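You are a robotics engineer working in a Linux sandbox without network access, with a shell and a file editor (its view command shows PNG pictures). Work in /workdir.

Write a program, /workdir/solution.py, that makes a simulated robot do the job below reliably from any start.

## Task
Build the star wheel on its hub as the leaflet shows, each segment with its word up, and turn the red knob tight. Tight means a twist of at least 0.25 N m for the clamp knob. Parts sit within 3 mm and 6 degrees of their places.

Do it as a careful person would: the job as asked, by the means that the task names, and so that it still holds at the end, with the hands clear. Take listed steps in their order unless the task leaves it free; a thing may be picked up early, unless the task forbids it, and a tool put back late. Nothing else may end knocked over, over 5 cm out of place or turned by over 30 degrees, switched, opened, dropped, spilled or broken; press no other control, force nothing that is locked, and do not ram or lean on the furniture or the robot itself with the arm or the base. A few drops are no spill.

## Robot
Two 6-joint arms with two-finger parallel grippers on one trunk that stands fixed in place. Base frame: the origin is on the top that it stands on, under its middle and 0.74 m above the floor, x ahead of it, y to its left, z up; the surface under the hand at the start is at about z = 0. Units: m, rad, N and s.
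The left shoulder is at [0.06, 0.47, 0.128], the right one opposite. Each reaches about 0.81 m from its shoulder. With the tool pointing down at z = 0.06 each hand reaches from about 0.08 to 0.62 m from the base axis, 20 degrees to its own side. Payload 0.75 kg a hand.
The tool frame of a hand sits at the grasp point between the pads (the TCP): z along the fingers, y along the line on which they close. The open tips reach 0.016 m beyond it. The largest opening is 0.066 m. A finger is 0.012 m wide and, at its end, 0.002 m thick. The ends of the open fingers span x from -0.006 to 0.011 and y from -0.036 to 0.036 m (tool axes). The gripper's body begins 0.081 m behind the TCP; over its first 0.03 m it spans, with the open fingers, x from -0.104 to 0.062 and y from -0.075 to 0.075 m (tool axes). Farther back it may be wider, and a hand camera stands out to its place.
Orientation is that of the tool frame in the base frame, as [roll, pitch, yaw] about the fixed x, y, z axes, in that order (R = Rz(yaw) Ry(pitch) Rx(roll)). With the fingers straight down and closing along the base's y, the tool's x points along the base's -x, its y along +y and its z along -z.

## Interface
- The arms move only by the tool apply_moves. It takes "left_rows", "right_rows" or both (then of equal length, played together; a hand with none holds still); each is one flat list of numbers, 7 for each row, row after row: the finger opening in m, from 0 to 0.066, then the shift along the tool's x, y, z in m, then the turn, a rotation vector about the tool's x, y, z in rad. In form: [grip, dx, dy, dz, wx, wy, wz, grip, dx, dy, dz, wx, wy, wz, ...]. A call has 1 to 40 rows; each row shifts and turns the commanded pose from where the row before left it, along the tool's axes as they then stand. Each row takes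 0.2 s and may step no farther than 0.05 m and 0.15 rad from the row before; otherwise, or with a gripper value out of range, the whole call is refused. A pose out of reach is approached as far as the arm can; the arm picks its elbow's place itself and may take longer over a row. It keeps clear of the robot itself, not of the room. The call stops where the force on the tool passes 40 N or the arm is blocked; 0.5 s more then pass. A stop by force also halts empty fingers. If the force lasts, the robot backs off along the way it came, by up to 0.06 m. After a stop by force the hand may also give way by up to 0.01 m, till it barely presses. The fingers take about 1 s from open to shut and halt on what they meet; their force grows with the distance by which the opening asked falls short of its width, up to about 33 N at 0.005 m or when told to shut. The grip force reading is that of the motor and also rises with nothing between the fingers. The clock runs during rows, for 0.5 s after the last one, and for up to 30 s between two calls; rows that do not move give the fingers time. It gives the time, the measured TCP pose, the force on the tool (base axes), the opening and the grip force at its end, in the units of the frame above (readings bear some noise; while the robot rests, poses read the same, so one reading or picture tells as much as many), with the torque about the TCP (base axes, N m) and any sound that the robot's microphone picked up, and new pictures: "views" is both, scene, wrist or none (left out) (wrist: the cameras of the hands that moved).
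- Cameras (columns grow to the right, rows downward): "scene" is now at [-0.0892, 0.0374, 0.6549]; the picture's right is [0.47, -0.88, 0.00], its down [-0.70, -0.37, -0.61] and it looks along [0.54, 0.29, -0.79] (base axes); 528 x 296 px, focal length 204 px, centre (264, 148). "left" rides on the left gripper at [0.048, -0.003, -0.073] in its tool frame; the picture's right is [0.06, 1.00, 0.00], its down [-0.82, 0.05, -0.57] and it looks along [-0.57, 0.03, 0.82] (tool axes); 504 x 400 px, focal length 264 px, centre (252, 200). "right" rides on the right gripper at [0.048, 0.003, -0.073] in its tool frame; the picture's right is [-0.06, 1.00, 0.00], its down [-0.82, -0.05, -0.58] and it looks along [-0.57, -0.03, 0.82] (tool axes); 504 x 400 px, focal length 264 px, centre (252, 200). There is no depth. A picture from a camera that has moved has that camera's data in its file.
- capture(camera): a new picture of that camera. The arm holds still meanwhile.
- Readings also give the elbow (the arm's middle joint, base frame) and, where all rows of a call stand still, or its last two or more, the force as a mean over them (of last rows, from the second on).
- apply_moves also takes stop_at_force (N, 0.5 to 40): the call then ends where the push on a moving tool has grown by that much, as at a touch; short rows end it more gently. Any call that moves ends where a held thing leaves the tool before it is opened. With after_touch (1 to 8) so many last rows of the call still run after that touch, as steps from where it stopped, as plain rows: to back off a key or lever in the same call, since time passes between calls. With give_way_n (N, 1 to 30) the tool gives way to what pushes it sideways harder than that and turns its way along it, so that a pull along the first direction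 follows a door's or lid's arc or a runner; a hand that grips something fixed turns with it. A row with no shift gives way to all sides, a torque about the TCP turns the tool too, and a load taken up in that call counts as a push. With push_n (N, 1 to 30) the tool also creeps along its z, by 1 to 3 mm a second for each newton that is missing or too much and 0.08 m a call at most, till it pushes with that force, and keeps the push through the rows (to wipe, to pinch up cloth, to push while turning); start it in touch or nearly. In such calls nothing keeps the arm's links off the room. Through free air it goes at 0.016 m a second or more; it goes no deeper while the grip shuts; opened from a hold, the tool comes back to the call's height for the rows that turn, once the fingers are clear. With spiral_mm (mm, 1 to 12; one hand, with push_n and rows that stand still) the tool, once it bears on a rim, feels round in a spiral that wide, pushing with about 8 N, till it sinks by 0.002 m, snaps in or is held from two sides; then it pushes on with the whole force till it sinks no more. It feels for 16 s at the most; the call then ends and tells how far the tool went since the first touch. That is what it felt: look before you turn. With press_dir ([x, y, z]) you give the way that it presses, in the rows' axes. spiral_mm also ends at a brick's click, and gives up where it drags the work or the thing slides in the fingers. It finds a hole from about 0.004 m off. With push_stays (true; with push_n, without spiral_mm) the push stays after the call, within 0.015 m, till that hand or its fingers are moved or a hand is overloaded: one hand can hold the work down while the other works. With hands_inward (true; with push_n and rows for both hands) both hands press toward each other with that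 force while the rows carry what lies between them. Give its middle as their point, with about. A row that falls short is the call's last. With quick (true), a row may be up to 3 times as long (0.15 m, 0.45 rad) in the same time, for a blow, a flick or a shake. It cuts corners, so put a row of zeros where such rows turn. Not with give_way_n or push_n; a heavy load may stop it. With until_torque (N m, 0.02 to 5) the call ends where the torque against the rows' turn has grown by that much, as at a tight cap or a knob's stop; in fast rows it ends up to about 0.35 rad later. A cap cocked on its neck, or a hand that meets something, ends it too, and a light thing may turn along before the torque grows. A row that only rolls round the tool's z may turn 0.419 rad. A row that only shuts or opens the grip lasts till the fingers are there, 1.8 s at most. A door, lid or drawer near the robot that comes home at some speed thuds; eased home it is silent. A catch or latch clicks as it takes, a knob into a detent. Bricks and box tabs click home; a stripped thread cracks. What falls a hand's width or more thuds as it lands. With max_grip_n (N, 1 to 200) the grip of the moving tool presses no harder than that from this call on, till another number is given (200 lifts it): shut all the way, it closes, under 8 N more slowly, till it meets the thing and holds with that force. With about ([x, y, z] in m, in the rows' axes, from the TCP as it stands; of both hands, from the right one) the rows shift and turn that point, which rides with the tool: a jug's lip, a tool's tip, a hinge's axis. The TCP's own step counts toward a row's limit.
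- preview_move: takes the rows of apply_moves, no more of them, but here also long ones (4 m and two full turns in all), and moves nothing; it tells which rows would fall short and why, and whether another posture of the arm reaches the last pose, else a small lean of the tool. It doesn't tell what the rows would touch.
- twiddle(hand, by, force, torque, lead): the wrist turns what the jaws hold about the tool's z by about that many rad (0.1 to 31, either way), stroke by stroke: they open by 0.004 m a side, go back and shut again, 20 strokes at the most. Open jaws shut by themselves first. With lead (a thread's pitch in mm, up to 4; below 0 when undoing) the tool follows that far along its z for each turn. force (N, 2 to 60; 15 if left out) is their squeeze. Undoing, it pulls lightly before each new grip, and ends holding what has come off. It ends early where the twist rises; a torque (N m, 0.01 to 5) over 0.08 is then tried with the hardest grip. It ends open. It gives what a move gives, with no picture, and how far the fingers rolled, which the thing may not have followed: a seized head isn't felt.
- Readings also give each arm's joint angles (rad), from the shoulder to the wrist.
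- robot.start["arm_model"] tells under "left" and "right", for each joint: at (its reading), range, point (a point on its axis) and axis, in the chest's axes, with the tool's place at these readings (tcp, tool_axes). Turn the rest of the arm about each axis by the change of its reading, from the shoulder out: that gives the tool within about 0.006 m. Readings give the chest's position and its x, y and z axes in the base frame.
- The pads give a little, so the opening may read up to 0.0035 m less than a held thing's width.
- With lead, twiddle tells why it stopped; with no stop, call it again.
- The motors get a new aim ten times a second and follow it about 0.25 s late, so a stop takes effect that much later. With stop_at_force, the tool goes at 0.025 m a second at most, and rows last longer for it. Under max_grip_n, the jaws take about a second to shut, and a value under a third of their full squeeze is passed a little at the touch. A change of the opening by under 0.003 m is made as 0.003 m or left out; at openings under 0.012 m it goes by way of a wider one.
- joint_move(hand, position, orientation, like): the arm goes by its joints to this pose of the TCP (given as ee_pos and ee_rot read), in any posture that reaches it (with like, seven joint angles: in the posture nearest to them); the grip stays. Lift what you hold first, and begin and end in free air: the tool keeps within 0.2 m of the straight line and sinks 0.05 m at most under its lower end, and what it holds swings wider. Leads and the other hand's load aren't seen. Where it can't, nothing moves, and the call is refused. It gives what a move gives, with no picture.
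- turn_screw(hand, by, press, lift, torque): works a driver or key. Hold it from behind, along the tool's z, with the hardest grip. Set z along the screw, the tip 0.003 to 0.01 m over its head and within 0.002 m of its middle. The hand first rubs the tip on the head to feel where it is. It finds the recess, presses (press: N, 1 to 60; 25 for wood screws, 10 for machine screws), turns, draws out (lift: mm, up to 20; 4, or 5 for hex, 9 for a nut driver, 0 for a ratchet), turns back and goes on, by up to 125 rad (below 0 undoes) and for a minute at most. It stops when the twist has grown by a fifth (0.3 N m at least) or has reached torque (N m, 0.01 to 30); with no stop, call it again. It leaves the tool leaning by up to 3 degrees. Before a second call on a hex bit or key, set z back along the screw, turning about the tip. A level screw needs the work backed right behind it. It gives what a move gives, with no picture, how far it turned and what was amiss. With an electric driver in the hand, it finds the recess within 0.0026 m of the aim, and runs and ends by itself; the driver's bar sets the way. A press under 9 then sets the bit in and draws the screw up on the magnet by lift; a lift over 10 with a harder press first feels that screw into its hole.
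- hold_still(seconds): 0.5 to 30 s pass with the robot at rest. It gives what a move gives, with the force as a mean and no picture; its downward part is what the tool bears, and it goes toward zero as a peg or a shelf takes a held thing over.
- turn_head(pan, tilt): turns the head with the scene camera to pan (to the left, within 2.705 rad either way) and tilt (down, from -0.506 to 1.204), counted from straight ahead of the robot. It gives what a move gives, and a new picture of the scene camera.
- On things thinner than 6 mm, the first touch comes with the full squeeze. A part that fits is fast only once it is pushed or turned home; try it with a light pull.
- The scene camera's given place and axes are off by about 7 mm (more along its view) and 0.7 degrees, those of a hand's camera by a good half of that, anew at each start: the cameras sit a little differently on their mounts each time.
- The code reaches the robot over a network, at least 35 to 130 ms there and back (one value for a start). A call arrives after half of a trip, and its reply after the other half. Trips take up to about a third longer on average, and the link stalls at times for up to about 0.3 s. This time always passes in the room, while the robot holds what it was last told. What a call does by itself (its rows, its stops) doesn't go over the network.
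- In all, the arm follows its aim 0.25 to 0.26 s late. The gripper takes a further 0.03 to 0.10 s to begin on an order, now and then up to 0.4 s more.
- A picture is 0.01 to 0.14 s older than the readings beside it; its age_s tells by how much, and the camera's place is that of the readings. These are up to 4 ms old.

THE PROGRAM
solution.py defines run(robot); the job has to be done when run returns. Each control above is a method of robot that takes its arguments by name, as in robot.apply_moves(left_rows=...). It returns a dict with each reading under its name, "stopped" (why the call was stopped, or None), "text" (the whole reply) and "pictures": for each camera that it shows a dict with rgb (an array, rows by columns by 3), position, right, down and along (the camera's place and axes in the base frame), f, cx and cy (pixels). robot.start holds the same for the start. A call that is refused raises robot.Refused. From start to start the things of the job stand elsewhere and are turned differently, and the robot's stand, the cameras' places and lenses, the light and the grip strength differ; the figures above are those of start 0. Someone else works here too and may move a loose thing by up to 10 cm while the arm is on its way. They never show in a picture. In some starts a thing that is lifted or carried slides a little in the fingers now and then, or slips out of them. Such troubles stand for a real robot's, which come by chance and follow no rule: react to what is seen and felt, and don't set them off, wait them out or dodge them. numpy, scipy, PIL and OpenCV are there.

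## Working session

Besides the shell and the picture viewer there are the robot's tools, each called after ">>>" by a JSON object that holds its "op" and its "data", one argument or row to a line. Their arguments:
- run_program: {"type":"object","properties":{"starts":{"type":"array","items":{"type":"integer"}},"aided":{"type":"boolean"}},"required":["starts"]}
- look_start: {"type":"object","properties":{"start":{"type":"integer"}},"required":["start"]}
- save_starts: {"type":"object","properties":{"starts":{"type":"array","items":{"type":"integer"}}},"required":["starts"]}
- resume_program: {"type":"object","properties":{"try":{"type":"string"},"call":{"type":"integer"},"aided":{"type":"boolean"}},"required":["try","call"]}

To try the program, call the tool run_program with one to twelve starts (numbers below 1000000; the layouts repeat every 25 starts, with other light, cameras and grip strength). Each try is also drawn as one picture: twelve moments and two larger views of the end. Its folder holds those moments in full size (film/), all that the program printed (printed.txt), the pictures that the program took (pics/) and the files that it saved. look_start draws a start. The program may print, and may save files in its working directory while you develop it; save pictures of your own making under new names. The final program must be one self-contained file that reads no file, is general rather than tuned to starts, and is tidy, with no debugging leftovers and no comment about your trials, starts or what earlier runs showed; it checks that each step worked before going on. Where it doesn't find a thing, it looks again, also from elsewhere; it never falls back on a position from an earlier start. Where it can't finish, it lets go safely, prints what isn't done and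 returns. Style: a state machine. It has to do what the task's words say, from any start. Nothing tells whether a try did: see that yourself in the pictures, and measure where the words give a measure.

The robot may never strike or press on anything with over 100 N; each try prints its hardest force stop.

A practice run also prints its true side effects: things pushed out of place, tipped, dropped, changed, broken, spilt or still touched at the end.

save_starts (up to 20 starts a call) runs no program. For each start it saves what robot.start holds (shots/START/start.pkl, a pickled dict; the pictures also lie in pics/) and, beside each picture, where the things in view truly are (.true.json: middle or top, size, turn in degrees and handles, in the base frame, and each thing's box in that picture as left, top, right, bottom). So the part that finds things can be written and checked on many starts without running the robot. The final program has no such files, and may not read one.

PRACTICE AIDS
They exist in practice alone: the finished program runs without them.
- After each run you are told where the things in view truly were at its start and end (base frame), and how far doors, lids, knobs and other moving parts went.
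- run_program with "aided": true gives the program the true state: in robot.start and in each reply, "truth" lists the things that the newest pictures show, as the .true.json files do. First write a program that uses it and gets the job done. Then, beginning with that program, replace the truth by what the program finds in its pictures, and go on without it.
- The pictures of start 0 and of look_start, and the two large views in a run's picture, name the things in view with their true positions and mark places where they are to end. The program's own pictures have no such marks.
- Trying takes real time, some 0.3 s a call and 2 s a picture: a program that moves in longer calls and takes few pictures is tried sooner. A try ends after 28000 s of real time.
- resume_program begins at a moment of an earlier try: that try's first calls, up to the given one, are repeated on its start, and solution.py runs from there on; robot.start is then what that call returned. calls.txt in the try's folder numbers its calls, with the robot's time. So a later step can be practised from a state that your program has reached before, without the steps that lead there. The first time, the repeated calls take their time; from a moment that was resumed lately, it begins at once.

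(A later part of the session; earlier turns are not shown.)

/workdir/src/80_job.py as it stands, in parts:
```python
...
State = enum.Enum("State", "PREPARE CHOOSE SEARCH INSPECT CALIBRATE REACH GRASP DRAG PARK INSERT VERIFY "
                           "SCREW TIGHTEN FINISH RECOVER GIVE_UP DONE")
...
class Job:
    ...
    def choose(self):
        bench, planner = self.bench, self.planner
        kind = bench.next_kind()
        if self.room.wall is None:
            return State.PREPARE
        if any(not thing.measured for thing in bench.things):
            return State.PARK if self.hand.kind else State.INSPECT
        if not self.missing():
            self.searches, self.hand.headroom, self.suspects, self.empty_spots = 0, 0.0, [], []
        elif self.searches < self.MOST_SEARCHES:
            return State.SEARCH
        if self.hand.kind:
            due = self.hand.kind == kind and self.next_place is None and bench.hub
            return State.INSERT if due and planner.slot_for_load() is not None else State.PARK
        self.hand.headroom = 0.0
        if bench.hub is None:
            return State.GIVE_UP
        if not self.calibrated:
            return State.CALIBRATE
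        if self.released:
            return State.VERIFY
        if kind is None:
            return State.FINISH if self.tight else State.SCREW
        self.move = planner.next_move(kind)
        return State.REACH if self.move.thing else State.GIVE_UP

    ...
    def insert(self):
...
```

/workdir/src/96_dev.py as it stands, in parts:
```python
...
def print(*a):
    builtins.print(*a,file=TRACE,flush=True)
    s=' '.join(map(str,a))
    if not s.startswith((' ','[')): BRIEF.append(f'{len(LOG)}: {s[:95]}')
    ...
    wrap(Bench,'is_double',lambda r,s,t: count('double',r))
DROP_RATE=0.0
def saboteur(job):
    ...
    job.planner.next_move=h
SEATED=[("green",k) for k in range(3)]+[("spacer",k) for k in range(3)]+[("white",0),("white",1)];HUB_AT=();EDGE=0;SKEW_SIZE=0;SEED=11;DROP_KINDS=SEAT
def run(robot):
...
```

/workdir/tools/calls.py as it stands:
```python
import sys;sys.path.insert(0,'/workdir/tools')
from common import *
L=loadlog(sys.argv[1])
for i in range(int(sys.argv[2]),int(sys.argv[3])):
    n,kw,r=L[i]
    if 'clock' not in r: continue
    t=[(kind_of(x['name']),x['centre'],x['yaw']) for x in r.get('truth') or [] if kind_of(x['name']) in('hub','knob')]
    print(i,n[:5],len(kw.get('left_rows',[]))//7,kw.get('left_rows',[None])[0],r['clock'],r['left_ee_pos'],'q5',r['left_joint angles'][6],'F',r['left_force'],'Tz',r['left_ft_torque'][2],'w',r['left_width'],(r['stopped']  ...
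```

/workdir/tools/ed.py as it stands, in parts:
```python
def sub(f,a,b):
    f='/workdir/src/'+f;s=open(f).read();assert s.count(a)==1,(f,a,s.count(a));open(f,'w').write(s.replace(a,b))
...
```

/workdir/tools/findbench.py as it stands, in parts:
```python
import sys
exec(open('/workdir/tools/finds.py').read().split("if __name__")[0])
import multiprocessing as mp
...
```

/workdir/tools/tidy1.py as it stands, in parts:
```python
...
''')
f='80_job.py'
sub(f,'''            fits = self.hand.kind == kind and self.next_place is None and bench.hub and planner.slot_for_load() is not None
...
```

```bash
cd /workdir && grep -n -B22 -A16 "isn't on the hub" runs/050_start11009/trace.txt | cut -c1-170; cat src/78_fitting.py
```

```text
104-    health unsettled 437
105-    health reenter-spacer 450
106-[425] t=663 cpu=13.4 INSERT 
107-    health unsettled 466
108-    health reenter-spacer 477
109-    health reenter-spacer 495
110-    health reenter-spacer 512
111-    observe failed 15 514 hub True
112-The hub is no longer where it was.
113-[454] t=732 cpu=20.7 INSERT 
114-[516] t=740 cpu=0.2 SEARCH K W W W h
115-    health stop 522
116-    health stop 523
117-[519] t=753 cpu=2.0 PARK 
118-    health overlooked-hub 527
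119-[526] t=756 cpu=3.1 INSPECT K W W W H S
120-    health unseen-spacer 529
121-    seen spacer None
122-    health unseen-spacer 531
123-    seen spacer None
124-    health unseen-spacer 533
125-    seen spacer None
126:The spacer isn't on the hub.
127-[528] t=766 cpu=2.1 VERIFY 
128-[534] t=778 cpu=0.7 REACH 
129-[541] t=782 cpu=0.1 GRASP spacer askew None cost 0.00 fetch False w 0.0267 slide [  0.   1.   1.  11.  10. -15.]
130-[545] t=810 cpu=3.4 INSERT 
131-    seen spacer (np.float64(0.03597419705080223), 2)
132-[570] t=813 cpu=2.3 VERIFY 
133-[572] t=821 cpu=0.4 REACH 
134-[580] t=827 cpu=0.1 GRASP white askew None cost 0.00 fetch False w 0.0524 slide [-2. -0.  3.  1. 11.  9.]
135-[585] t=850 cpu=3.0 INSERT 
136-    seen white (np.float64(0.06527249877353983), 1)
137-[607] t=852 cpu=1.0 VERIFY 
138-[609] t=863 cpu=0.5 REACH 
139-[621] t=870 cpu=0.1 GRASP white askew None cost 0.00 fetch False w 0.0512 slide [-1. -0.  0. -4.  8. -1.]
140-    health unsettled 639
141-[627] t=904 cpu=5.3 INSERT 
142-    seen white (np.float64(0.0646890522059248), 0)


# ---------------------------------------------------------------- work on the hub

KNOB_TURNS = np.arange(6) / 12
THREAD_PITCH, HOLD_DOWN = 0.0015, 25.0


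class Fitting:
    """Puts the held part onto the hub's pins or thread."""
    OFFSETS = 0.0014 * np.array([(0, 0), (0, 0), (1, 0), (-1, 0), (0, 1), (0, -1)])
    PRESS_AT = {"green": 0.056, "spacer": 0.034, "white": 0.04}

    def __init__(self, hand, slot):
        self.hand, self.arm, self.bench, self.kind, self.slot = hand, hand.arm, hand.bench, hand.kind, slot

    def part(self, z):
        return self.bench.place(self.bench.hub) @ slot_pose(self.slot, z)

    def tool(self, z, offset=(0, 0)):
        return self.part(z) @ flat(*offset, 0) @ inverse(self.hand.load)

    def point(self):
        """The middle of the part's holes at its underside, in the tool's frame."""
        return apply(self.hand.load, np.array([0.0 if self.kind == "knob" else HOLES[0][0], 0, 0]))

    def height(self):
        return apply(self.arm.tool, self.point())[2]

    def is_near(self):
        miss = self.arm.miss(self.tool(ENTRY[self.kind] + 0.006), self.point())
        return length(miss[:3]) < 0.012 and length(miss[3:]) < 0.15

    def enter(self, offset):
        """Lowers the holes over the pins in small steps.  Returns whether they went on."""
        arm, point, entry = self.arm, self.point(), ENTRY[self.kind]
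        arm.settle(self.tool(entry + 0.003, offset), point)
        for _ in range(25):
            if arm.nudge(arm.correction(arm.miss(self.tool(self.height() - 0.0013, offset), point), point)):
                raise Trouble("lowering the part was stopped")
            if self.height() < max(entry - 0.009, RELEASE[self.kind]) or arm.force[2] > arm.TOUCH:
                break
        self.hand.check_load(arm.look())
        return self.height() < entry - 0.0045

    def slide_down(self):
        goal, jams = RELEASE[self.kind], 0
        while self.height() > goal + 0.002 and jams < 3:
            start = self.height()
            stop = self.hand.shift(self.tool(max(goal, start - 0.018)), 0.004, stop_at_force=14)
            if stop or self.height() > start - 0.001:
                jams += 1
                self.hand.check_load(self.arm.look())
                self.arm.settle(self.tool(self.height() + 0.001), self.point(), tries=3)

    def press_home(self, kind, z):
        """Pushes a part that hangs on the pins at the height z down with the shut fingers."""
        hand, thickness = self.hand, SOLIDS[kind][0].z1
        spot = apply(self.part(thickness), np.array([self.PRESS_AT[kind], 0, 0]))
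        tools = (hand_pose(spot, heading(self.part(0)[:, 0]) + turn) for turn in (0, PI, PI / 2, -PI / 2))
        tool = next((T for T in tools if all(hand.fits(moved(T, dz=dz), 0.0, bodies=[], opening=0.002)
                                             for dz in (SEAT[kind], 0.11))), None)
        if tool is None:
            raise Trouble("the part can't be pressed down")
        self.arm.grip = 0.0
        hand.go(moved(tool, dz=max(z + 0.02, 0.11)))
        hand.shift(moved(tool, dz=z + 0.004), 0.008, stop_at_force=12)
        hand.shift(moved(tool, dz=SEAT[kind] - 0.002), 0.004, stop_at_force=15)
        hand.rise(SAFE_HEIGHT)


class KnobTurner:
    """Turns the knob by rolling the wrist, and bears down meanwhile so that the hub doesn't turn along."""
    OPENING, TIP_HEIGHT, LOBE, AXIS = 0.052, 0.0071, PI / 3, np.array([0, 0, PINCH[2]])
    MOST_STROKES = 2 * int((KNOB_START - SEAT["knob"]) / THREAD_PITCH)

    def __init__(self, hand, height, slot):
        self.hand, self.arm, self.bench, self.height = hand, hand.arm, hand.bench, height
        self.yaw = heading((self.bench.place(self.bench.hub) @ slot_pose(slot, 0))[:, 0]) + self.LOBE / 2

    def start_pose(self):
        """The tool's pose on the knob's flats that leaves the longest stroke."""
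        place = (*self.bench.centre(self.bench.hub)[:2], self.height + self.TIP_HEIGHT + PINCH[2])
        tools = [pose(rot_z(self.yaw + k * self.LOBE) @ DOWN, place) for k in range(6)]
        rolls = [(self.hand.survey.joints(T), T) for T in tools]
        rolls = [(q[5], T) for q, T in rolls if q is not None and q[5] < 2.8]
        if not rolls:
            raise Trouble("the knob is out of reach")
        return max(rolls, key=lambda roll: roll[0])[1]

    def hover(self):
        self.arm.grip = self.OPENING
        self.hand.go(moved(self.start_pose(), dz=0.045))

    def descend(self):
        self.arm.settle(moved(self.start_pose(), dz=0.035), self.AXIS, within=0.001)
        if self.hand.shift(moved(self.start_pose(), dz=0.004), 0.006, stop_at_force=15):
            raise Trouble("the fingers met the knob on their way down")

    def let_go(self):
        self.arm.relax()
        self.yaw = heading(self.arm.tool[:, 0])
        self.arm.set_grip(self.OPENING)

    def turn_back(self):
        """Rolls the hand back over the pins, with the jaws wide open so that they can't catch the knob."""
        arm = self.arm
        self.let_go()
        tool = self.start_pose()
        above = (*tool[:2, 3], max(arm.tool[2, 3], tool[2, 3]) + 0.007)
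        for T, opening in ((arm.tool, OPEN), (tool, self.OPENING)):
            q = self.hand.survey.joints(pose(T[:3, :3], above))
            if q is None or arm.follow([q]):
                raise Trouble("the hand can't turn back")
            arm.set_grip(opening)

    def grasp(self):
        arm = self.arm
        if arm.grip == 0:
            self.turn_back()
        arm.settle(self.start_pose(), self.AXIS, within=0.0008)
        arm.set_grip(0.0)
        if not 0.033 < arm.width < 0.045:
            raise Trouble("the fingers didn't find the knob")
        arm.press(HOLD_DOWN, self.AXIS)

    def stroke(self):
        """Returns whether the twist stopped it."""
        start = self.arm.q[5]
        stop = self.arm.roll(start + 2.8, until_torque=0.25)
        self.height = max(SEAT["knob"], self.height - THREAD_PITCH * (start - self.arm.q[5]) / (2 * PI))
        if stop and "torque" not in stop:
            raise Trouble(f"turning the knob was stopped: {stop}")
        return bool(stop)
```

```bash
cd /workdir && sed -n 88,106p runs/050_start11009/trace.txt | cut -c1-170; python3 tools/calls.py 050_start11009 430 516 | cut -c1-190 | awk 'NR%2==0'; python3 - <<'E'
import glob,os
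print([os.path.basename(f) for f in sorted(glob.glob('/workdir/runs/050_start11009/pics/[45]*_left.png'))])
E
```

```text
    health finder-spacer 341
[332] t=510 cpu=8.6 INSPECT S K W H W W S*
[342] t=526 cpu=0.3 REACH 
[351] t=533 cpu=0.1 GRASP spacer askew [ 1.     0.003  0.012 -0.015] cost 0.34 fetch True w 0.0605 slide [ 0.  0. -1. -1. -9. -0.]
[357] t=547 cpu=0.9 PARK 
[364] t=560 cpu=0.6 REACH 
[375] t=565 cpu=0.1 GRASP spacer askew None cost 0.00 fetch False w 0.0264 slide [0. 1. 0. 7. 1. 7.]
[379] t=595 cpu=2.3 INSERT 
    seen spacer (np.float64(0.0360131008291608), 0)
[404] t=597 cpu=1.9 VERIFY 
[406] t=608 cpu=0.5 REACH 
[415] t=612 cpu=0.1 GRASP spacer askew None cost 0.17 fetch False w 0.027 slide [  0.  -3.   1. -12.   3.  59.]
DROP spacer [0.177 0.453 0.106]
[419] t=621 cpu=0.1 INSERT 
INSERT: dropped on purpose
[422] t=624 cpu=0.0 RECOVER 
    health unsettled 437
    health reenter-spacer 450
[425] t=663 cpu=13.4 INSERT 
431 apply 1 0.0 639.4 [0.3764, 0.1354, 0.1174] q5 -1.637 F [2.0, -5.4, 1.4] Tz -0.01 w 0.0276  [('hub', [0.357, 0.162, 0.046], -81.0), ('knob', [0.496, 0.191, 0.018], -135.0)]
433 apply 1 0.0 641.0 [0.3761, 0.1375, 0.1181] q5 -1.632 F [1.4, -2.2, 1.4] Tz 0.0 w 0.0276  [('hub', [0.357, 0.162, 0.046], -81.0), ('knob', [0.496, 0.191, 0.018], -135.0)]
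435 apply 1 0.0 642.6 [0.3787, 0.1372, 0.1179] q5 -1.63 F [-0.5, -2.2, 3.9] Tz -0.02 w 0.0276  [('hub', [0.357, 0.162, 0.046], -81.0), ('knob', [0.496, 0.191, 0.018], -135.0)]
437 apply 1 0.0 644.3 [0.3761, 0.1376, 0.1168] q5 -1.63 F [-1.2, 1.1, -2.3] Tz -0.03 w 0.0273  [('hub', [0.357, 0.162, 0.046], -81.0), ('knob', [0.496, 0.191, 0.018], -135.0)]
439 apply 1 0.0 645.9 [0.3779, 0.1379, 0.1174] q5 -1.627 F [-1.6, 2.6, 1.2] Tz -0.02 w 0.0273  [('hub', [0.357, 0.162, 0.046], -81.0), ('knob', [0.496, 0.191, 0.018], -135.0)]
441 apply 1 0.0 647.5 [0.3775, 0.137, 0.117] q5 -1.632 F [-1.0, -0.2, 2.4] Tz 0.03 w 0.0273  [('hub', [0.357, 0.162, 0.046], -81.0), ('knob', [0.496, 0.191, 0.018], -135.0)]
443 apply 1 0.0 649.2 [0.3761, 0.1361, 0.116] q5 -1.632 F [-1.3, -1.5, 3.1] Tz -0.02 w 0.0273  [('hub', [0.357, 0.162, 0.046], -81.0), ('knob', [0.496, 0.191, 0.018], -135.0)]
445 apply 1 0.0 650.8 [0.3751, 0.1353, 0.1144] q5 -1.627 F [-2.3, -3.4, 5.8] Tz 0.0 w 0.027  [('hub', [0.357, 0.162, 0.046], -81.0), ('knob', [0.496, 0.191, 0.018], -135.0)]
447 apply 1 0.0 652.4 [0.3815, 0.1405, 0.1117] q5 -1.632 F [1.0, -2.5, 4.6] Tz -0.01 w 0.0267  [('hub', [0.364, 0.165, 0.046], -73.0), ('knob', [0.496, 0.191, 0.018], -135.0)]
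449 apply 1 0.0 654.0 [0.3813, 0.1402, 0.1111] q5 -1.63 F [4.7, -1.4, 8.2] Tz 0.0 w 0.0267  [('hub', [0.364, 0.165, 0.046], -73.0), ('knob', [0.496, 0.191, 0.018], -135.0)]
453 apply 2 0.0 662.8 [0.3757, 0.1365, 0.1414] q5 -1.648 F [0.2, 0.3, -2.8] Tz 0.04 w 0.0267  [('hub', [0.363, 0.165, 0.046], -73.0), ('knob', [0.496, 0.191, 0.018], -135.0)]
456 apply 8 0.0 671.4 [0.3915, 0.1444, 0.1365] q5 -1.545 F [-2.8, 3.3, -1.9] Tz 0.08 w 0.0267  [('hub', [0.363, 0.165, 0.046], -73.0), ('knob', [0.496, 0.191, 0.018], -135.0)]
459 apply 1 0.0 675.5 [0.3881, 0.1423, 0.1167] q5 -1.527 F [3.3, -1.8, -0.3] Tz 0.06 w 0.0267  [('hub', [0.363, 0.165, 0.046], -73.0), ('knob', [0.496, 0.191, 0.018], -135.0)]
461 apply 1 0.0 677.3 [0.3885, 0.143, 0.1177] q5 -1.531 F [0.8, -0.5, -0.7] Tz 0.02 w 0.0267  [('hub', [0.363, 0.165, 0.046], -73.0), ('knob', [0.496, 0.191, 0.018], -135.0)]
463 apply 1 0.0 679.1 [0.3887, 0.1425, 0.1177] q5 -1.531 F [2.9, -5.1, -0.1] Tz -0.02 w 0.0267  [('hub', [0.363, 0.165, 0.046], -73.0), ('knob', [0.496, 0.191, 0.018], -135.0)]
465 apply 1 0.0 680.7 [0.3877, 0.1438, 0.1177] q5 -1.527 F [3.1, -2.9, -0.4] Tz 0.03 w 0.0267  [('hub', [0.363, 0.165, 0.046], -73.0), ('knob', [0.496, 0.191, 0.018], -135.0)]
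467 apply 1 0.0 682.3 [0.3882, 0.1424, 0.1179] q5 -1.527 F [1.9, -1.7, 0.7] Tz 0.0 w 0.0267  [('hub', [0.363, 0.165, 0.046], -73.0), ('knob', [0.496, 0.191, 0.018], -135.0)]
469 apply 1 0.0 683.9 [0.3882, 0.1431, 0.1152] q5 -1.525 F [1.4, -0.9, 0.4] Tz -0.03 w 0.0267  [('hub', [0.363, 0.165, 0.046], -73.0), ('knob', [0.496, 0.191, 0.018], -135.0)]
471 apply 1 0.0 685.6 [0.3873, 0.1429, 0.1133] q5 -1.522 F [-3.0, 2.6, 0.4] Tz -0.01 w 0.0267  [('hub', [0.363, 0.165, 0.046], -73.0), ('knob', [0.496, 0.191, 0.018], -135.0)]
473 apply 1 0.0 687.2 [0.388, 0.1427, 0.1131] q5 -1.522 F [-1.5, 0.1, 3.3] Tz 0.03 w 0.0267  [('hub', [0.363, 0.165, 0.046], -73.0), ('knob', [0.496, 0.191, 0.018], -135.0)]
475 apply 1 0.0 688.8 [0.3879, 0.1433, 0.1122] q5 -1.522 F [-3.0, 0.1, 7.3] Tz 0.06 w 0.0267  [('hub', [0.364, 0.165, 0.046], -73.0), ('knob', [0.496, 0.191, 0.018], -135.0)]
478 apply 2 0.0 692.9 [0.3878, 0.1437, 0.1184] q5 -1.531 F [0.0, 0.8, -2.2] Tz 0.03 w 0.0267  [('hub', [0.364, 0.165, 0.046], -73.0), ('knob', [0.496, 0.191, 0.018], -135.0)]
481 apply 1 0.0 696.3 [0.388, 0.1424, 0.1195] q5 -1.531 F [-0.2, 0.1, 0.1] Tz 0.03 w 0.0267  [('hub', [0.364, 0.165, 0.046], -73.0), ('knob', [0.496, 0.191, 0.018], -135.0)]
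483 apply 1 0.0 698.0 [0.3884, 0.143, 0.1174] q5 -1.531 F [0.7, -1.3, 0.8] Tz -0.05 w 0.0267  [('hub', [0.364, 0.165, 0.046], -73.0), ('knob', [0.496, 0.191, 0.018], -135.0)]
485 apply 1 0.0 699.6 [0.3888, 0.143, 0.1164] q5 -1.525 F [2.4, -0.7, -0.2] Tz -0.04 w 0.0267  [('hub', [0.364, 0.165, 0.046], -73.0), ('knob', [0.496, 0.191, 0.018], -135.0)]
487 apply 1 0.0 701.2 [0.3876, 0.1426, 0.1143] q5 -1.529 F [-1.2, 0.0, -0.3] Tz 0.04 w 0.0267  [('hub', [0.364, 0.165, 0.046], -73.0), ('knob', [0.496, 0.191, 0.018], -135.0)]
489 apply 1 0.0 702.8 [0.3882, 0.1433, 0.1123] q5 -1.524 F [-0.3, -0.7, 4.6] Tz 0.03 w 0.0267  [('hub', [0.364, 0.165, 0.046], -73.0), ('knob', [0.496, 0.191, 0.018], -135.0)]
491 apply 1 0.0 704.4 [0.388, 0.1435, 0.1121] q5 -1.529 F [-1.1, 1.1, 4.7] Tz 0.08 w 0.0267  [('hub', [0.364, 0.165, 0.046], -73.0), ('knob', [0.496, 0.191, 0.018], -135.0)]
493 apply 1 0.0 706.1 [0.3886, 0.1426, 0.1117] q5 -1.524 F [-2.6, 3.7, 6.3] Tz 0.11 w 0.0267  [('hub', [0.365, 0.164, 0.046], -74.0), ('knob', [0.496, 0.191, 0.018], -135.0)]
496 apply 2 0.0 709.8 [0.3866, 0.1435, 0.1206] q5 -1.525 F [0.6, -0.2, -3.2] Tz 0.02 w 0.0267  [('hub', [0.365, 0.164, 0.046], -75.0), ('knob', [0.496, 0.191, 0.018], -135.0)]
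499 apply 1 0.0 713.9 [0.3901, 0.1422, 0.1177] q5 -1.55 F [-2.3, 2.0, -1.3] Tz -0.02 w 0.0267  [('hub', [0.365, 0.164, 0.046], -75.0), ('knob', [0.496, 0.191, 0.018], -135.0)]
501 apply 1 0.0 715.6 [0.3905, 0.1407, 0.1172] q5 -1.55 F [-2.3, 3.4, -0.5] Tz -0.01 w 0.0267  [('hub', [0.365, 0.164, 0.046], -75.0), ('knob', [0.496, 0.191, 0.018], -135.0)]
503 apply 1 0.0 717.2 [0.3901, 0.1389, 0.1171] q5 -1.553 F [-0.7, -0.3, -0.2] Tz -0.02 w 0.0267  [('hub', [0.365, 0.164, 0.046], -75.0), ('knob', [0.496, 0.191, 0.018], -135.0)]
505 apply 1 0.0 718.8 [0.3899, 0.141, 0.1152] q5 -1.548 F [-1.0, 0.5, 1.7] Tz 0.08 w 0.0267  [('hub', [0.365, 0.164, 0.046], -75.0), ('knob', [0.496, 0.191, 0.018], -135.0)]
507 apply 1 0.0 720.4 [0.3904, 0.1405, 0.1137] q5 -1.548 F [-2.1, 1.9, 3.1] Tz 0.12 w 0.0267  [('hub', [0.366, 0.164, 0.046], -75.0), ('knob', [0.496, 0.191, 0.018], -135.0)]
509 apply 1 0.0 722.3 [0.3906, 0.1404, 0.113] q5 -1.55 F [-2.2, 1.1, 5.7] Tz 0.11 w 0.0267  [('hub', [0.367, 0.163, 0.046], -76.0), ('knob', [0.496, 0.191, 0.018], -135.0)]
511 apply 1 0.0 723.9 [0.3908, 0.141, 0.1115] q5 -1.55 F [-0.9, 0.5, 10.4] Tz 0.11 w 0.0267  [('hub', [0.368, 0.163, 0.046], -76.0), ('knob', [0.496, 0.191, 0.018], -135.0)]
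515 apply 2 0.0 732.3 [0.3895, 0.142, 0.1412] q5 -1.564 F [0.4, 0.5, -2.2] Tz 0.06 w 0.0267  [('hub', [0.368, 0.163, 0.046], -76.0), ('knob', [0.496, 0.191, 0.018], -135.0)]
['403_left.png', '412_left.png', '414_left.png', '417_left.png', '434_left.png', '440_left.png', '442_left.png', '446_left.png', '453_left.png', '461_left.png', '465_left.png', '486_left.png', '488_left.png', '491_left.png', '495_left.png', '514_left.png', '516_left.png', '533_left.png', '535_left.png', '550_left.png', '552_left.png', '559_left.png', '565_left.png', '567_left.png', '569_left.png', '571_left.png', '573_left.png', '577_left.png', '582_left.png', '584_left.png', '587_left.png']
```

```bash
cd /workdir && cat > /tmp/e.py <<'E'
import sys;sys.path.insert(0,'/workdir/tools')
from ed import *
sub('80_job.py','''                return State.VERIFY
        self.next_place = self.origin
''','''                return State.VERIFY
            self.released = None
        self.next_place = self.origin
''')
E
python3 /tmp/e.py; sed -i 's/;EDGE=0;/;EDGE=0.1;/; s/SEED=11;/SEED=12;/; s/^DROP_RATE=0.0/DROP_RATE=0.3/' src/96_dev.py; ./mk.sh; awk 'length>120' src/[1-8]*.py; rm -rf src_v12; cp -r src src_v12
```

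```text
2615 solution.py
```

>>> {"op": "run_program", "data": {
  "starts": [11102,11110,11103,11105,11106,11107,11111,11115,11117,11120],
  "aided": true
}}

```text
start 11102: the program ran to its end; ended at 1236 s after 855 calls; force stops 0; side effects: none; picture: runs/052_start11102/film.png
truly, at the start (base frame, m): star wheel hub middle [0.306, 0.22, 0.046], turned -110.0 degrees; green star segment middle [0.287, 0.525, 0.007], turned -7.0 degrees; spacer block middle [0.204, 0.212, 0.014], turned -85.0 degrees; white star segment middle [0.138, -0.02, 0.006], turned 84.0 degrees; green star segment middle [0.043, 0.18, 0.007], turned -69.0 degrees; spacer block middle [0.175, 0.109, 0.014], turned -70.0 degrees; white star segment middle [0.272, -0.003, 0.006], turned -67.0 degrees; green star segment middle [0.321, 0.403, 0.007], turned -157.0 degrees; spacer block middle [0.434, 0.204, 0.014], turned -94.0 degrees; white star segment middle [0.395, 0.015, 0.006], turned -96.0 degrees; clamp knob middle [0.194, 0.389, 0.018], turned 112.0 degrees; valve island leaflet middle [0.566, -0.452, 0.133], turned -90.0 degrees; solenoid coil middle [0.296, -0.268, 0.015], turned -90.0 degrees; fittings block middle [0.332, -0.698, 0.01], turned -90.0 degrees; solenoid coil middle [0.296, -0.208, 0.015], turned -90.0 degrees; blue valve middle [0.192, -0.268, 0.013], turned -90.0 degrees
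truly, at the end (base frame, m): star wheel hub middle [0.306, 0.219, 0.046], turned -109.0 degrees; green star segment middle [0.267, 0.233, 0.029], turned -108.0 degrees; white star segment middle [0.337, 0.246, 0.07], turned 130.0 degrees; green star segment middle [0.314, 0.179, 0.029], turned 11.0 degrees; white star segment middle [0.314, 0.179, 0.07], turned 11.0 degrees; white star segment middle [0.267, 0.233, 0.07], turned -109.0 degrees; clamp knob middle [0.306, 0.219, 0.094], turned -37.0 degrees; valve island leaflet middle [0.566, -0.452, 0.133], turned -90.0 degrees; solenoid coil middle [0.296, -0.268, 0.015], turned -90.0 degrees; fittings block middle [0.332, -0.698, 0.01], turned -90.0 degrees; solenoid coil middle [0.296, -0.208, 0.015], turned -90.0 degrees; blue valve middle [0.192, -0.268, 0.013], turned -90.0 degrees; red valve middle [0.192, -0.208, 0.013], turned -90.0 degrees; solenoid coil middle [0.296, -0.148, 0.015], turned -90.0 degrees; green valve middle [0.192, -0.148, 0.013], turned -90.0 degrees
drops 6 856: The star wheel is built and its knob is tight (0.45 N m). {'unsettled': 2, 'finder-spacer': 2, 'finder-knob': 1, 'nofit': 13, 'empty': 0}

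start 11110: the program ran to its end; ended at 1270 s after 879 calls; force stops 0; side effects: none; picture: runs/052_start11110/film.png
truly, at the start (base frame, m): star wheel hub middle [0.337, 0.251, 0.046], turned -72.0 degrees; green star segment middle [0.22, 0.467, 0.007], turned -112.0 degrees; spacer block middle [0.145, 0.239, 0.014], turned -153.0 degrees; white star segment middle [0.155, 0.059, 0.006], turned -3.0 degrees; green star segment middle [0.418, 0.383, 0.007], turned 174.0 degrees; spacer block middle [0.172, 0.336, 0.014], turned 132.0 degrees; white star segment middle [0.308, 0.022, 0.006], turned -71.0 degrees; green star segment middle [0.499, 0.512, 0.007], turned 16.0 degrees; spacer block middle [0.489, 0.291, 0.014], turned -112.0 degrees; white star segment middle [0.454, -0.01, 0.006], turned -70.0 degrees; clamp knob middle [0.462, 0.195, 0.018], turned -78.0 degrees; solenoid coil middle [0.396, -0.268, 0.015], turned -90.0 degrees; valve island leaflet middle [0.666, -0.452, 0.133], turned -90.0 degrees; blue valve middle [0.292, -0.268, 0.013], turned -90.0 degrees; fittings block middle [0.432, -0.698, 0.01], turned -90.0 degrees; pressure gauge middle [0.46, -0.733, 0.039], turned -90.0 degrees
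truly, at the end (base frame, m): star wheel hub middle [0.227, 0.322, 0.046], turned -165.0 degrees; green star segment middle [0.199, 0.293, 0.029], turned -45.0 degrees; white star segment middle [0.198, 0.293, 0.07], turned -45.0 degrees; green star segment middle [0.267, 0.312, 0.029], turned 75.0 degrees; white star segment middle [0.217, 0.362, 0.07], turned -165.0 degrees; white star segment middle [0.267, 0.312, 0.07], turned 75.0 degrees; clamp knob middle [0.227, 0.322, 0.094], turned -153.0 degrees; solenoid coil middle [0.396, -0.268, 0.015], turned -90.0 degrees; valve island leaflet middle [0.666, -0.452, 0.133], turned -90.0 degrees; blue valve middle [0.292, -0.268, 0.013], turned -90.0 degrees; fittings block middle [0.432, -0.698, 0.01], turned -90.0 degrees; pressure gauge middle [0.46, -0.733, 0.039], turned -90.0 degrees; solenoid coil middle [0.396, -0.208, 0.015], turned -90.0 degrees; red valve middle [0.292, -0.208, 0.013], turned -90.0 degrees; solenoid coil middle [0.396, -0.148, 0.015], turned -90.0 degrees; green valve middle [0.292, -0.148, 0.013], turned -90.0 degrees
drops 6 25: The hub is no longer where it was.
860: The hub is no longer where it was.
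880: The star wheel is built and its knob is tight (0.43 N m). {'finder-spacer': 2, 'unsettled': 4, 'nofit': 21, 'empty': 0}

start 11103: the program ran to its end; ended at 1478 s after 1037 calls; force stops 0; side effects: none; picture: runs/052_start11103/film.png
truly, at the start (base frame, m): star wheel hub middle [0.349, 0.173, 0.046], turned 113.0 degrees; green star segment middle [0.265, 0.49, 0.007], turned 79.0 degrees; spacer block middle [0.186, 0.198, 0.014], turned -28.0 degrees; white star segment middle [0.195, 0.087, 0.006], turned 170.0 degrees; green star segment middle [0.384, 0.427, 0.007], turned 88.0 degrees; spacer block middle [0.277, 0.296, 0.014], turned 12.0 degrees; white star segment middle [0.354, -0.001, 0.006], turned -86.0 degrees; green star segment middle [0.505, 0.432, 0.007], turned 109.0 degrees; spacer block middle [0.427, 0.306, 0.014], turned 163.0 degrees; white star segment middle [0.484, -0.029, 0.006], turned -99.0 degrees; clamp knob middle [0.525, 0.227, 0.018], turned 93.0 degrees; solenoid coil middle [0.396, -0.268, 0.015], turned -90.0 degrees; valve island leaflet middle [0.666, -0.452, 0.133], turned -90.0 degrees; blue valve middle [0.292, -0.268, 0.013], turned -90.0 degrees; fittings block middle [0.432, -0.698, 0.01], turned -90.0 degrees; pressure gauge middle [0.46, -0.733, 0.039], turned -90.0 degrees
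truly, at the end (base frame, m): star wheel hub middle [0.306, 0.135, 0.046], turned 115.0 degrees; green star segment middle [0.302, 0.094, 0.029], turned -5.0 degrees; white star segment middle [0.344, 0.152, 0.07], turned 114.0 degrees; green star segment middle [0.273, 0.159, 0.029], turned -125.0 degrees; white star segment middle [0.303, 0.095, 0.07], turned -5.0 degrees; green star segment middle [0.343, 0.153, 0.029], turned 115.0 degrees; white star segment middle [0.273, 0.159, 0.07], turned -124.0 degrees; clamp knob middle [0.306, 0.135, 0.094], turned 71.0 degrees; solenoid coil middle [0.396, -0.268, 0.015], turned -90.0 degrees; valve island leaflet middle [0.666, -0.452, 0.133], turned -90.0 degrees; blue valve middle [0.292, -0.268, 0.013], turned -90.0 degrees; fittings block middle [0.432, -0.698, 0.01], turned -90.0 degrees; pressure gauge middle [0.46, -0.733, 0.039], turned -90.0 degrees; solenoid coil middle [0.396, -0.208, 0.015], turned -90.0 degrees; red valve middle [0.292, -0.208, 0.013], turned -90.0 degrees; solenoid coil middle [0.396, -0.148, 0.015], turned -90.0 degrees
drops 7 21: The hub is no longer where it was.
1038: The star wheel is built and its knob is tight (0.40 N m). {'unsettled': 5, 'stop': 1, 'finder-spacer': 3, 'finder-white': 2, 'nofit': 22, 'empty': 0}

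start 11105: the program ran to its end; ended at 981 s after 736 calls; force stops 0; side effects: none; picture: runs/052_start11105/film.png
truly, at the start (base frame, m): star wheel hub middle [0.305, 0.245, 0.046], turned -98.0 degrees; green star segment middle [0.227, 0.48, 0.007], turned -172.0 degrees; spacer block middle [0.187, 0.26, 0.014], turned 119.0 degrees; white star segment middle [0.263, 0.084, 0.006], turned 85.0 degrees; green star segment middle [0.384, 0.397, 0.007], turned -94.0 degrees; spacer block middle [0.276, 0.361, 0.014], turned -99.0 degrees; white star segment middle [0.358, -0.015, 0.006], turned -84.0 degrees; green star segment middle [0.488, 0.491, 0.007], turned 106.0 degrees; spacer block middle [0.466, 0.121, 0.014], turned -41.0 degrees; white star segment middle [0.475, 0.0, 0.006], turned -89.0 degrees; clamp knob middle [0.513, 0.25, 0.018], turned 100.0 degrees; solenoid coil middle [0.396, -0.268, 0.015], turned -90.0 degrees; valve island leaflet middle [0.666, -0.452, 0.133], turned -90.0 degrees; blue valve middle [0.292, -0.268, 0.013], turned -90.0 degrees; fittings block middle [0.432, -0.698, 0.01], turned -90.0 degrees; pressure gauge middle [0.46, -0.733, 0.039], turned -90.0 degrees
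truly, at the end (base frame, m): star wheel hub middle [0.304, 0.244, 0.046], turned -94.0 degrees; green star segment middle [0.327, 0.277, 0.029], turned 145.0 degrees; white star segment middle [0.326, 0.277, 0.07], turned 145.0 degrees; green star segment middle [0.263, 0.247, 0.029], turned -94.0 degrees; white star segment middle [0.263, 0.247, 0.07], turned -94.0 degrees; green star segment middle [0.322, 0.207, 0.029], turned 26.0 degrees; white star segment middle [0.321, 0.206, 0.07], turned 26.0 degrees; clamp knob middle [0.304, 0.244, 0.094], turned -83.0 degrees; solenoid coil middle [0.396, -0.268, 0.015], turned -90.0 degrees; valve island leaflet middle [0.666, -0.452, 0.133], turned -90.0 degrees; blue valve middle [0.292, -0.268, 0.013], turned -90.0 degrees; fittings block middle [0.432, -0.698, 0.01], turned -90.0 degrees; pressure gauge middle [0.46, -0.733, 0.039], turned -90.0 degrees; solenoid coil middle [0.396, -0.208, 0.015], turned -90.0 degrees; red valve middle [0.292, -0.208, 0.013], turned -90.0 degrees; solenoid coil middle [0.396, -0.148, 0.015], turned -90.0 degrees
drops 5 737: The star wheel is built and its knob is tight (0.48 N m). {'unsettled': 4, 'nofit': 0, 'empty': 0}

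start 11106: the program ran to its end; ended at 1272 s after 877 calls; force stops 0; side effects: none; picture: runs/052_start11106/film.png
truly, at the start (base frame, m): star wheel hub middle [0.351, 0.222, 0.046], turned -9.0 degrees; green star segment middle [0.253, 0.435, 0.007], turned 81.0 degrees; spacer block middle [0.227, 0.169, 0.014], turned 175.0 degrees; white star segment middle [0.27, 0.018, 0.006], turned -59.0 degrees; green star segment middle [0.368, 0.392, 0.007], turned -111.0 degrees; spacer block middle [0.186, 0.231, 0.014], turned -21.0 degrees; white star segment middle [0.384, 0.007, 0.006], turned -93.0 degrees; green star segment middle [0.488, 0.449, 0.007], turned -79.0 degrees; spacer block middle [0.483, 0.263, 0.014], turned -169.0 degrees; white star segment middle [0.488, -0.019, 0.006], turned -104.0 degrees; clamp knob middle [0.476, 0.153, 0.018], turned 157.0 degrees; solenoid coil middle [0.396, -0.268, 0.015], turned -90.0 degrees; valve island leaflet middle [0.666, -0.452, 0.133], turned -90.0 degrees; blue valve middle [0.292, -0.268, 0.013], turned -90.0 degrees; fittings block middle [0.432, -0.698, 0.01], turned -90.0 degrees; pressure gauge middle [0.46, -0.733, 0.039], turned -90.0 degrees
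truly, at the end (base frame, m): star wheel hub middle [0.351, 0.225, 0.046], turned -14.0 degrees; white star segment middle [0.34, 0.185, 0.07], turned -15.0 degrees; green star segment middle [0.322, 0.253, 0.029], turned -134.0 degrees; white star segment middle [0.322, 0.253, 0.07], turned -134.0 degrees; green star segment middle [0.341, 0.185, 0.029], turned -14.0 degrees; white star segment middle [0.39, 0.236, 0.07], turned 106.0 degrees; clamp knob middle [0.351, 0.225, 0.094], turned 176.0 degrees; solenoid coil middle [0.396, -0.268, 0.015], turned -90.0 degrees; valve island leaflet middle [0.666, -0.452, 0.133], turned -90.0 degrees; blue valve middle [0.292, -0.268, 0.013], turned -90.0 degrees; fittings block middle [0.432, -0.698, 0.01], turned -90.0 degrees; pressure gauge middle [0.46, -0.733, 0.039], turned -90.0 degrees; solenoid coil middle [0.396, -0.208, 0.015], turned -90.0 degrees; red valve middle [0.292, -0.208, 0.013], turned -90.0 degrees; solenoid coil middle [0.396, -0.148, 0.015], turned -90.0 degrees; green valve middle [0.292, -0.148, 0.013], turned -90.0 degrees
drops 7 606: The knob is no longer where it was.
878: The star wheel is built and its knob is tight (0.36 N m). {'finder-green': 1, 'finder-spacer': 1, 'finder-white': 1, 'unsettled': 1, 'finder-knob': 1, 'nofit': 18, 'empty': 0}

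start 11107: the program ran to its end; ended at 1021 s after 784 calls; force stops 0; side effects: none; picture: runs/052_start11107/film.png
truly, at the start (base frame, m): star wheel hub middle [0.373, 0.199, 0.046], turned -82.0 degrees; green star segment middle [0.205, 0.388, 0.007], turned 164.0 degrees; spacer block middle [0.219, 0.208, 0.014], turned 139.0 degrees; white star segment middle [0.158, -0.005, 0.006], turned 155.0 degrees; green star segment middle [0.356, 0.359, 0.007], turned -107.0 degrees; spacer block middle [0.146, 0.121, 0.014], turned -95.0 degrees; white star segment middle [0.326, 0.036, 0.006], turned -86.0 degrees; green star segment middle [0.491, 0.497, 0.007], turned 103.0 degrees; spacer block middle [0.492, 0.159, 0.014], turned -140.0 degrees; white star segment middle [0.447, 0.038, 0.006], turned -113.0 degrees; clamp knob middle [0.486, 0.38, 0.018], turned 178.0 degrees; solenoid coil middle [0.396, -0.268, 0.015], turned -90.0 degrees; valve island leaflet middle [0.666, -0.452, 0.133], turned -90.0 degrees; blue valve middle [0.292, -0.268, 0.013], turned -90.0 degrees; fittings block middle [0.432, -0.698, 0.01], turned -90.0 degrees; pressure gauge middle [0.46, -0.733, 0.039], turned -90.0 degrees
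truly, at the end (base frame, m): star wheel hub middle [0.371, 0.199, 0.046], turned -82.0 degrees; green star segment middle [0.397, 0.166, 0.029], turned 38.0 degrees; white star segment middle [0.387, 0.237, 0.07], turned 158.0 degrees; green star segment middle [0.331, 0.194, 0.029], turned -82.0 degrees; white star segment middle [0.397, 0.167, 0.07], turned 38.0 degrees; green star segment middle [0.387, 0.237, 0.029], turned 158.0 degrees; white star segment middle [0.331, 0.193, 0.07], turned -82.0 degrees; clamp knob middle [0.371, 0.199, 0.094], turned 169.0 degrees; solenoid coil middle [0.396, -0.268, 0.015], turned -90.0 degrees; valve island leaflet middle [0.666, -0.452, 0.133], turned -90.0 degrees; blue valve middle [0.292, -0.268, 0.013], turned -90.0 degrees; fittings block middle [0.432, -0.698, 0.01], turned -90.0 degrees; pressure gauge middle [0.46, -0.733, 0.039], turned -90.0 degrees; solenoid coil middle [0.396, -0.208, 0.015], turned -90.0 degrees; red valve middle [0.292, -0.208, 0.013], turned -90.0 degrees; solenoid coil middle [0.396, -0.148, 0.015], turned -90.0 degrees
drops 5 173: The green segment is no longer where it was.
785: The star wheel is built and its knob is tight (0.45 N m). {'unsettled': 5, 'nofit': 1, 'empty': 0}

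start 11111: the program ran to its end; ended at 1025 s after 742 calls; force stops 0; side effects: none; picture: runs/052_start11111/film.png
truly, at the start (base frame, m): star wheel hub middle [0.354, 0.191, 0.046], turned -14.0 degrees; green star segment middle [0.223, 0.47, 0.007], turned 82.0 degrees; spacer block middle [0.174, 0.268, 0.014], turned -145.0 degrees; white star segment middle [0.24, -0.02, 0.006], turned -171.0 degrees; green star segment middle [0.371, 0.395, 0.007], turned -87.0 degrees; spacer block middle [0.169, 0.109, 0.014], turned -101.0 degrees; white star segment middle [0.368, 0.0, 0.006], turned -83.0 degrees; green star segment middle [0.475, 0.44, 0.007], turned -91.0 degrees; spacer block middle [0.479, 0.327, 0.014], turned 169.0 degrees; white star segment middle [0.466, -0.024, 0.006], turned -92.0 degrees; clamp knob middle [0.478, 0.234, 0.018], turned 71.0 degrees; solenoid coil middle [0.396, -0.268, 0.015], turned -90.0 degrees; valve island leaflet middle [0.666, -0.452, 0.133], turned -90.0 degrees; blue valve middle [0.292, -0.268, 0.013], turned -90.0 degrees; fittings block middle [0.432, -0.698, 0.01], turned -90.0 degrees; solenoid coil middle [0.396, -0.208, 0.015], turned -90.0 degrees
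truly, at the end (base frame, m): star wheel hub middle [0.354, 0.193, 0.046], turned -12.0 degrees; green star segment middle [0.346, 0.153, 0.029], turned -12.0 degrees; white star segment middle [0.323, 0.22, 0.07], turned -132.0 degrees; green star segment middle [0.324, 0.22, 0.029], turned -132.0 degrees; white star segment middle [0.346, 0.153, 0.07], turned -12.0 degrees; white star segment middle [0.393, 0.206, 0.07], turned 108.0 degrees; clamp knob middle [0.354, 0.193, 0.094], turned 61.0 degrees; solenoid coil middle [0.396, -0.268, 0.015], turned -90.0 degrees; valve island leaflet middle [0.666, -0.452, 0.133], turned -90.0 degrees; blue valve middle [0.292, -0.268, 0.013], turned -90.0 degrees; fittings block middle [0.432, -0.698, 0.01], turned -90.0 degrees; solenoid coil middle [0.396, -0.208, 0.015], turned -90.0 degrees; red valve middle [0.292, -0.208, 0.013], turned -90.0 degrees; solenoid coil middle [0.396, -0.148, 0.015], turned -90.0 degrees; green valve middle [0.292, -0.148, 0.013], turned -90.0 degrees
drops 5 743: The star wheel is built and its knob is tight (0.43 N m). {'unsettled': 4, 'finder-spacer': 2, 'nofit': 10, 'empty': 0}

start 11115: the program ran to its end; ended at 1460 s after 1023 calls; force stops 0; side effects: sw body1 was dropped, not set down; sw neck1 was dropped, not set down; picture: runs/052_start11115/film.png
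truly, at the start (base frame, m): star wheel hub middle [0.393, 0.185, 0.046], turned -111.0 degrees; green star segment middle [0.285, 0.493, 0.007], turned -9.0 degrees; spacer block middle [0.169, 0.208, 0.014], turned -37.0 degrees; white star segment middle [0.136, 0.076, 0.006], turned 164.0 degrees; green star segment middle [0.379, 0.356, 0.007], turned 151.0 degrees; spacer block middle [0.277, 0.241, 0.014], turned -170.0 degrees; white star segment middle [0.341, 0.023, 0.006], turned -98.0 degrees; green star segment middle [0.508, 0.474, 0.007], turned -89.0 degrees; spacer block middle [0.51, 0.263, 0.014], turned -37.0 degrees; white star segment middle [0.472, 0.009, 0.006], turned -110.0 degrees; clamp knob middle [0.515, 0.157, 0.018], turned -121.0 degrees; solenoid coil middle [0.396, -0.268, 0.015], turned -90.0 degrees; valve island leaflet middle [0.666, -0.452, 0.133], turned -90.0 degrees; blue valve middle [0.292, -0.268, 0.013], turned -90.0 degrees; fittings block middle [0.432, -0.698, 0.01], turned -90.0 degrees; pressure gauge middle [0.46, -0.733, 0.039], turned -90.0 degrees
truly, at the end (base frame, m): star wheel hub middle [0.397, 0.184, 0.046], turned -106.0 degrees; green star segment middle [0.407, 0.143, 0.029], turned 15.0 degrees; white star segment middle [0.358, 0.195, 0.07], turned -106.0 degrees; white star segment middle [0.426, 0.212, 0.07], turned 135.0 degrees; green star segment middle [0.358, 0.195, 0.029], turned -106.0 degrees; white star segment middle [0.407, 0.144, 0.07], turned 15.0 degrees; clamp knob middle [0.397, 0.184, 0.094], turned -153.0 degrees; solenoid coil middle [0.396, -0.268, 0.015], turned -90.0 degrees; valve island leaflet middle [0.666, -0.452, 0.133], turned -90.0 degrees; blue valve middle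 [0.292, -0.268, 0.013], turned -90.0 degrees; fittings block middle [0.432, -0.698, 0.01], turned -90.0 degrees; pressure gauge middle [0.46, -0.733, 0.039], turned -90.0 degrees; solenoid coil middle [0.396, -0.208, 0.015], turned -90.0 degrees; red valve middle [0.292, -0.208, 0.013], turned -90.0 degrees; solenoid coil middle [0.396, -0.148, 0.015], turned -90.0 degrees; green valve middle [0.292, -0.148, 0.013], turned -90.0 degrees
drops 9 91: The green segment is no longer where it was.
645: The white segment is no longer where it was.
1024: The star wheel is built and its knob is tight (0.44 N m). {'finder-green': 2, 'unsettled': 6, 'finder-spacer': 3, 'stop': 1, 'overlooked-white': 7, 'finder-white': 1, 'nofit': 30, 'empty': 0}

start 11117: the program ran to its end; ended at 564 s after 387 calls; force stops 0; side effects: none; picture: runs/052_start11117/film.png
truly, at the start (base frame, m): star wheel hub middle [0.389, 0.198, 0.046], turned -81.0 degrees; green star segment middle [0.282, 0.483, 0.007], turned 92.0 degrees; spacer block middle [0.274, 0.275, 0.014], turned 65.0 degrees; white star segment middle [0.246, 0.085, 0.006], turned 83.0 degrees; green star segment middle [0.379, 0.379, 0.007], turned 93.0 degrees; spacer block middle [0.129, 0.233, 0.014], turned -58.0 degrees; white star segment middle [0.354, 0.005, 0.006], turned -106.0 degrees; green star segment middle [0.499, 0.373, 0.007], turned -109.0 degrees; spacer block middle [0.26, 0.374, 0.014], turned 10.0 degrees; white star segment middle [0.507, -0.02, 0.006], turned -104.0 degrees; clamp knob middle [0.506, 0.215, 0.018], turned -53.0 degrees; solenoid coil middle [0.396, -0.268, 0.015], turned -90.0 degrees; valve island leaflet middle [0.666, -0.452, 0.133], turned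 -90.0 degrees; blue valve middle [0.292, -0.268, 0.013], turned -90.0 degrees; fittings block middle [0.432, -0.698, 0.01], turned -90.0 degrees; pressure gauge middle [0.46, -0.733, 0.039], turned -90.0 degrees
truly, at the end (base frame, m): star wheel hub middle [0.39, 0.199, 0.046], turned -82.0 degrees; green star segment middle [0.415, 0.167, 0.029], turned 38.0 degrees; spacer block middle [0.359, 0.195, 0.05], turned -82.0 degrees; white star segment middle [0.245, 0.083, 0.006], turned 84.0 degrees; green star segment middle [0.405, 0.238, 0.029], turned 158.0 degrees; spacer block middle [0.253, 0.096, 0.027], turned -120.0 degrees; white star segment middle [0.354, 0.005, 0.006], turned -106.0 degrees; green star segment middle [0.349, 0.194, 0.029], turned -82.0 degrees; spacer block middle [0.408, 0.175, 0.05], turned 38.0 degrees; white star segment middle [0.507, -0.02, 0.006], turned -104.0 degrees; clamp knob middle [0.506, 0.215, 0.018], turned -53.0 degrees; solenoid coil middle [0.396, -0.268, 0.015], turned -90.0 degrees; valve island leaflet middle [0.666, -0.452, 0.133], turned -90.0 degrees; blue valve middle [0.292, -0.268, 0.013], turned -90.0 degrees; fittings block middle [0.432, -0.698, 0.01], turned -90.0 degrees; pressure gauge middle [0.46, -0.733, 0.039], turned -90.0 degrees
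drops 3 388: Not done: 1 x spacer not on the hub.
388: Not done: 3 x white segment not on the hub.
388: Not done: 1 x knob not on the hub.
388: Not done: the knob isn't tight. {'finder-spacer-none': 5, 'nofit': 6, 'empty': 1}

start 11120: the program ran to its end; ended at 1448 s after 1009 calls; force stops 0; side effects: none; picture: runs/052_start11120/film.png
truly, at the start (base frame, m): star wheel hub middle [0.366, 0.191, 0.046], turned 149.0 degrees; green star segment middle [0.209, 0.472, 0.007], turned -52.0 degrees; spacer block middle [0.514, 0.281, 0.014], turned -67.0 degrees; white star segment middle [0.144, 0.033, 0.006], turned 172.0 degrees; green star segment middle [0.354, 0.361, 0.007], turned -91.0 degrees; spacer block middle [0.232, 0.345, 0.014], turned -149.0 degrees; white star segment middle [0.319, 0.023, 0.006], turned -95.0 degrees; green star segment middle [0.462, 0.442, 0.007], turned 94.0 degrees; spacer block middle [0.246, 0.076, 0.014], turned 94.0 degrees; white star segment middle [0.453, -0.008, 0.006], turned 151.0 degrees; clamp knob middle [0.497, 0.154, 0.018], turned 77.0 degrees; solenoid coil middle [0.396, -0.268, 0.015], turned -90.0 degrees; valve island leaflet middle [0.666, -0.452, 0.133], turned -90.0 degrees; blue valve middle [0.292, -0.268, 0.013], turned -90.0 degrees; fittings block middle [0.432, -0.698, 0.01], turned -90.0 degrees; pressure gauge middle [0.46, -0.733, 0.039], turned -90.0 degrees
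truly, at the end (base frame, m): star wheel hub middle [0.37, 0.191, 0.046], turned 153.0 degrees; green star segment middle [0.392, 0.156, 0.029], turned 33.0 degrees; white star segment middle [0.328, 0.188, 0.07], turned -88.0 degrees; green star segment middle [0.329, 0.188, 0.029], turned -88.0 degrees; white star segment middle [0.391, 0.156, 0.07], turned 33.0 degrees; green star segment middle [0.388, 0.227, 0.029], turned 153.0 degrees; white star segment middle [0.388, 0.227, 0.07], turned 153.0 degrees; clamp knob middle [0.37, 0.191, 0.094], turned 165.0 degrees; solenoid coil middle [0.396, -0.268, 0.015], turned -90.0 degrees; valve island leaflet middle [0.666, -0.452, 0.133], turned -90.0 degrees; blue valve middle [0.292, -0.268, 0.013], turned -90.0 degrees; fittings block middle [0.432, -0.698, 0.01], turned -90.0 degrees; pressure gauge middle [0.46, -0.733, 0.039], turned -90.0 degrees; solenoid coil middle [0.396, -0.208, 0.015], turned -90.0 degrees; red valve middle [0.292, -0.208, 0.013], turned -90.0 degrees; solenoid coil middle [0.396, -0.148, 0.015], turned -90.0 degrees
drops 6 170: The green segment is no longer where it was.
1010: The star wheel is built and its knob is tight (0.43 N m). {'unsettled': 9, 'finder-green': 2, 'finder-spacer': 4, 'stop': 1, 'nofit': 32, 'empty': 0}
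```

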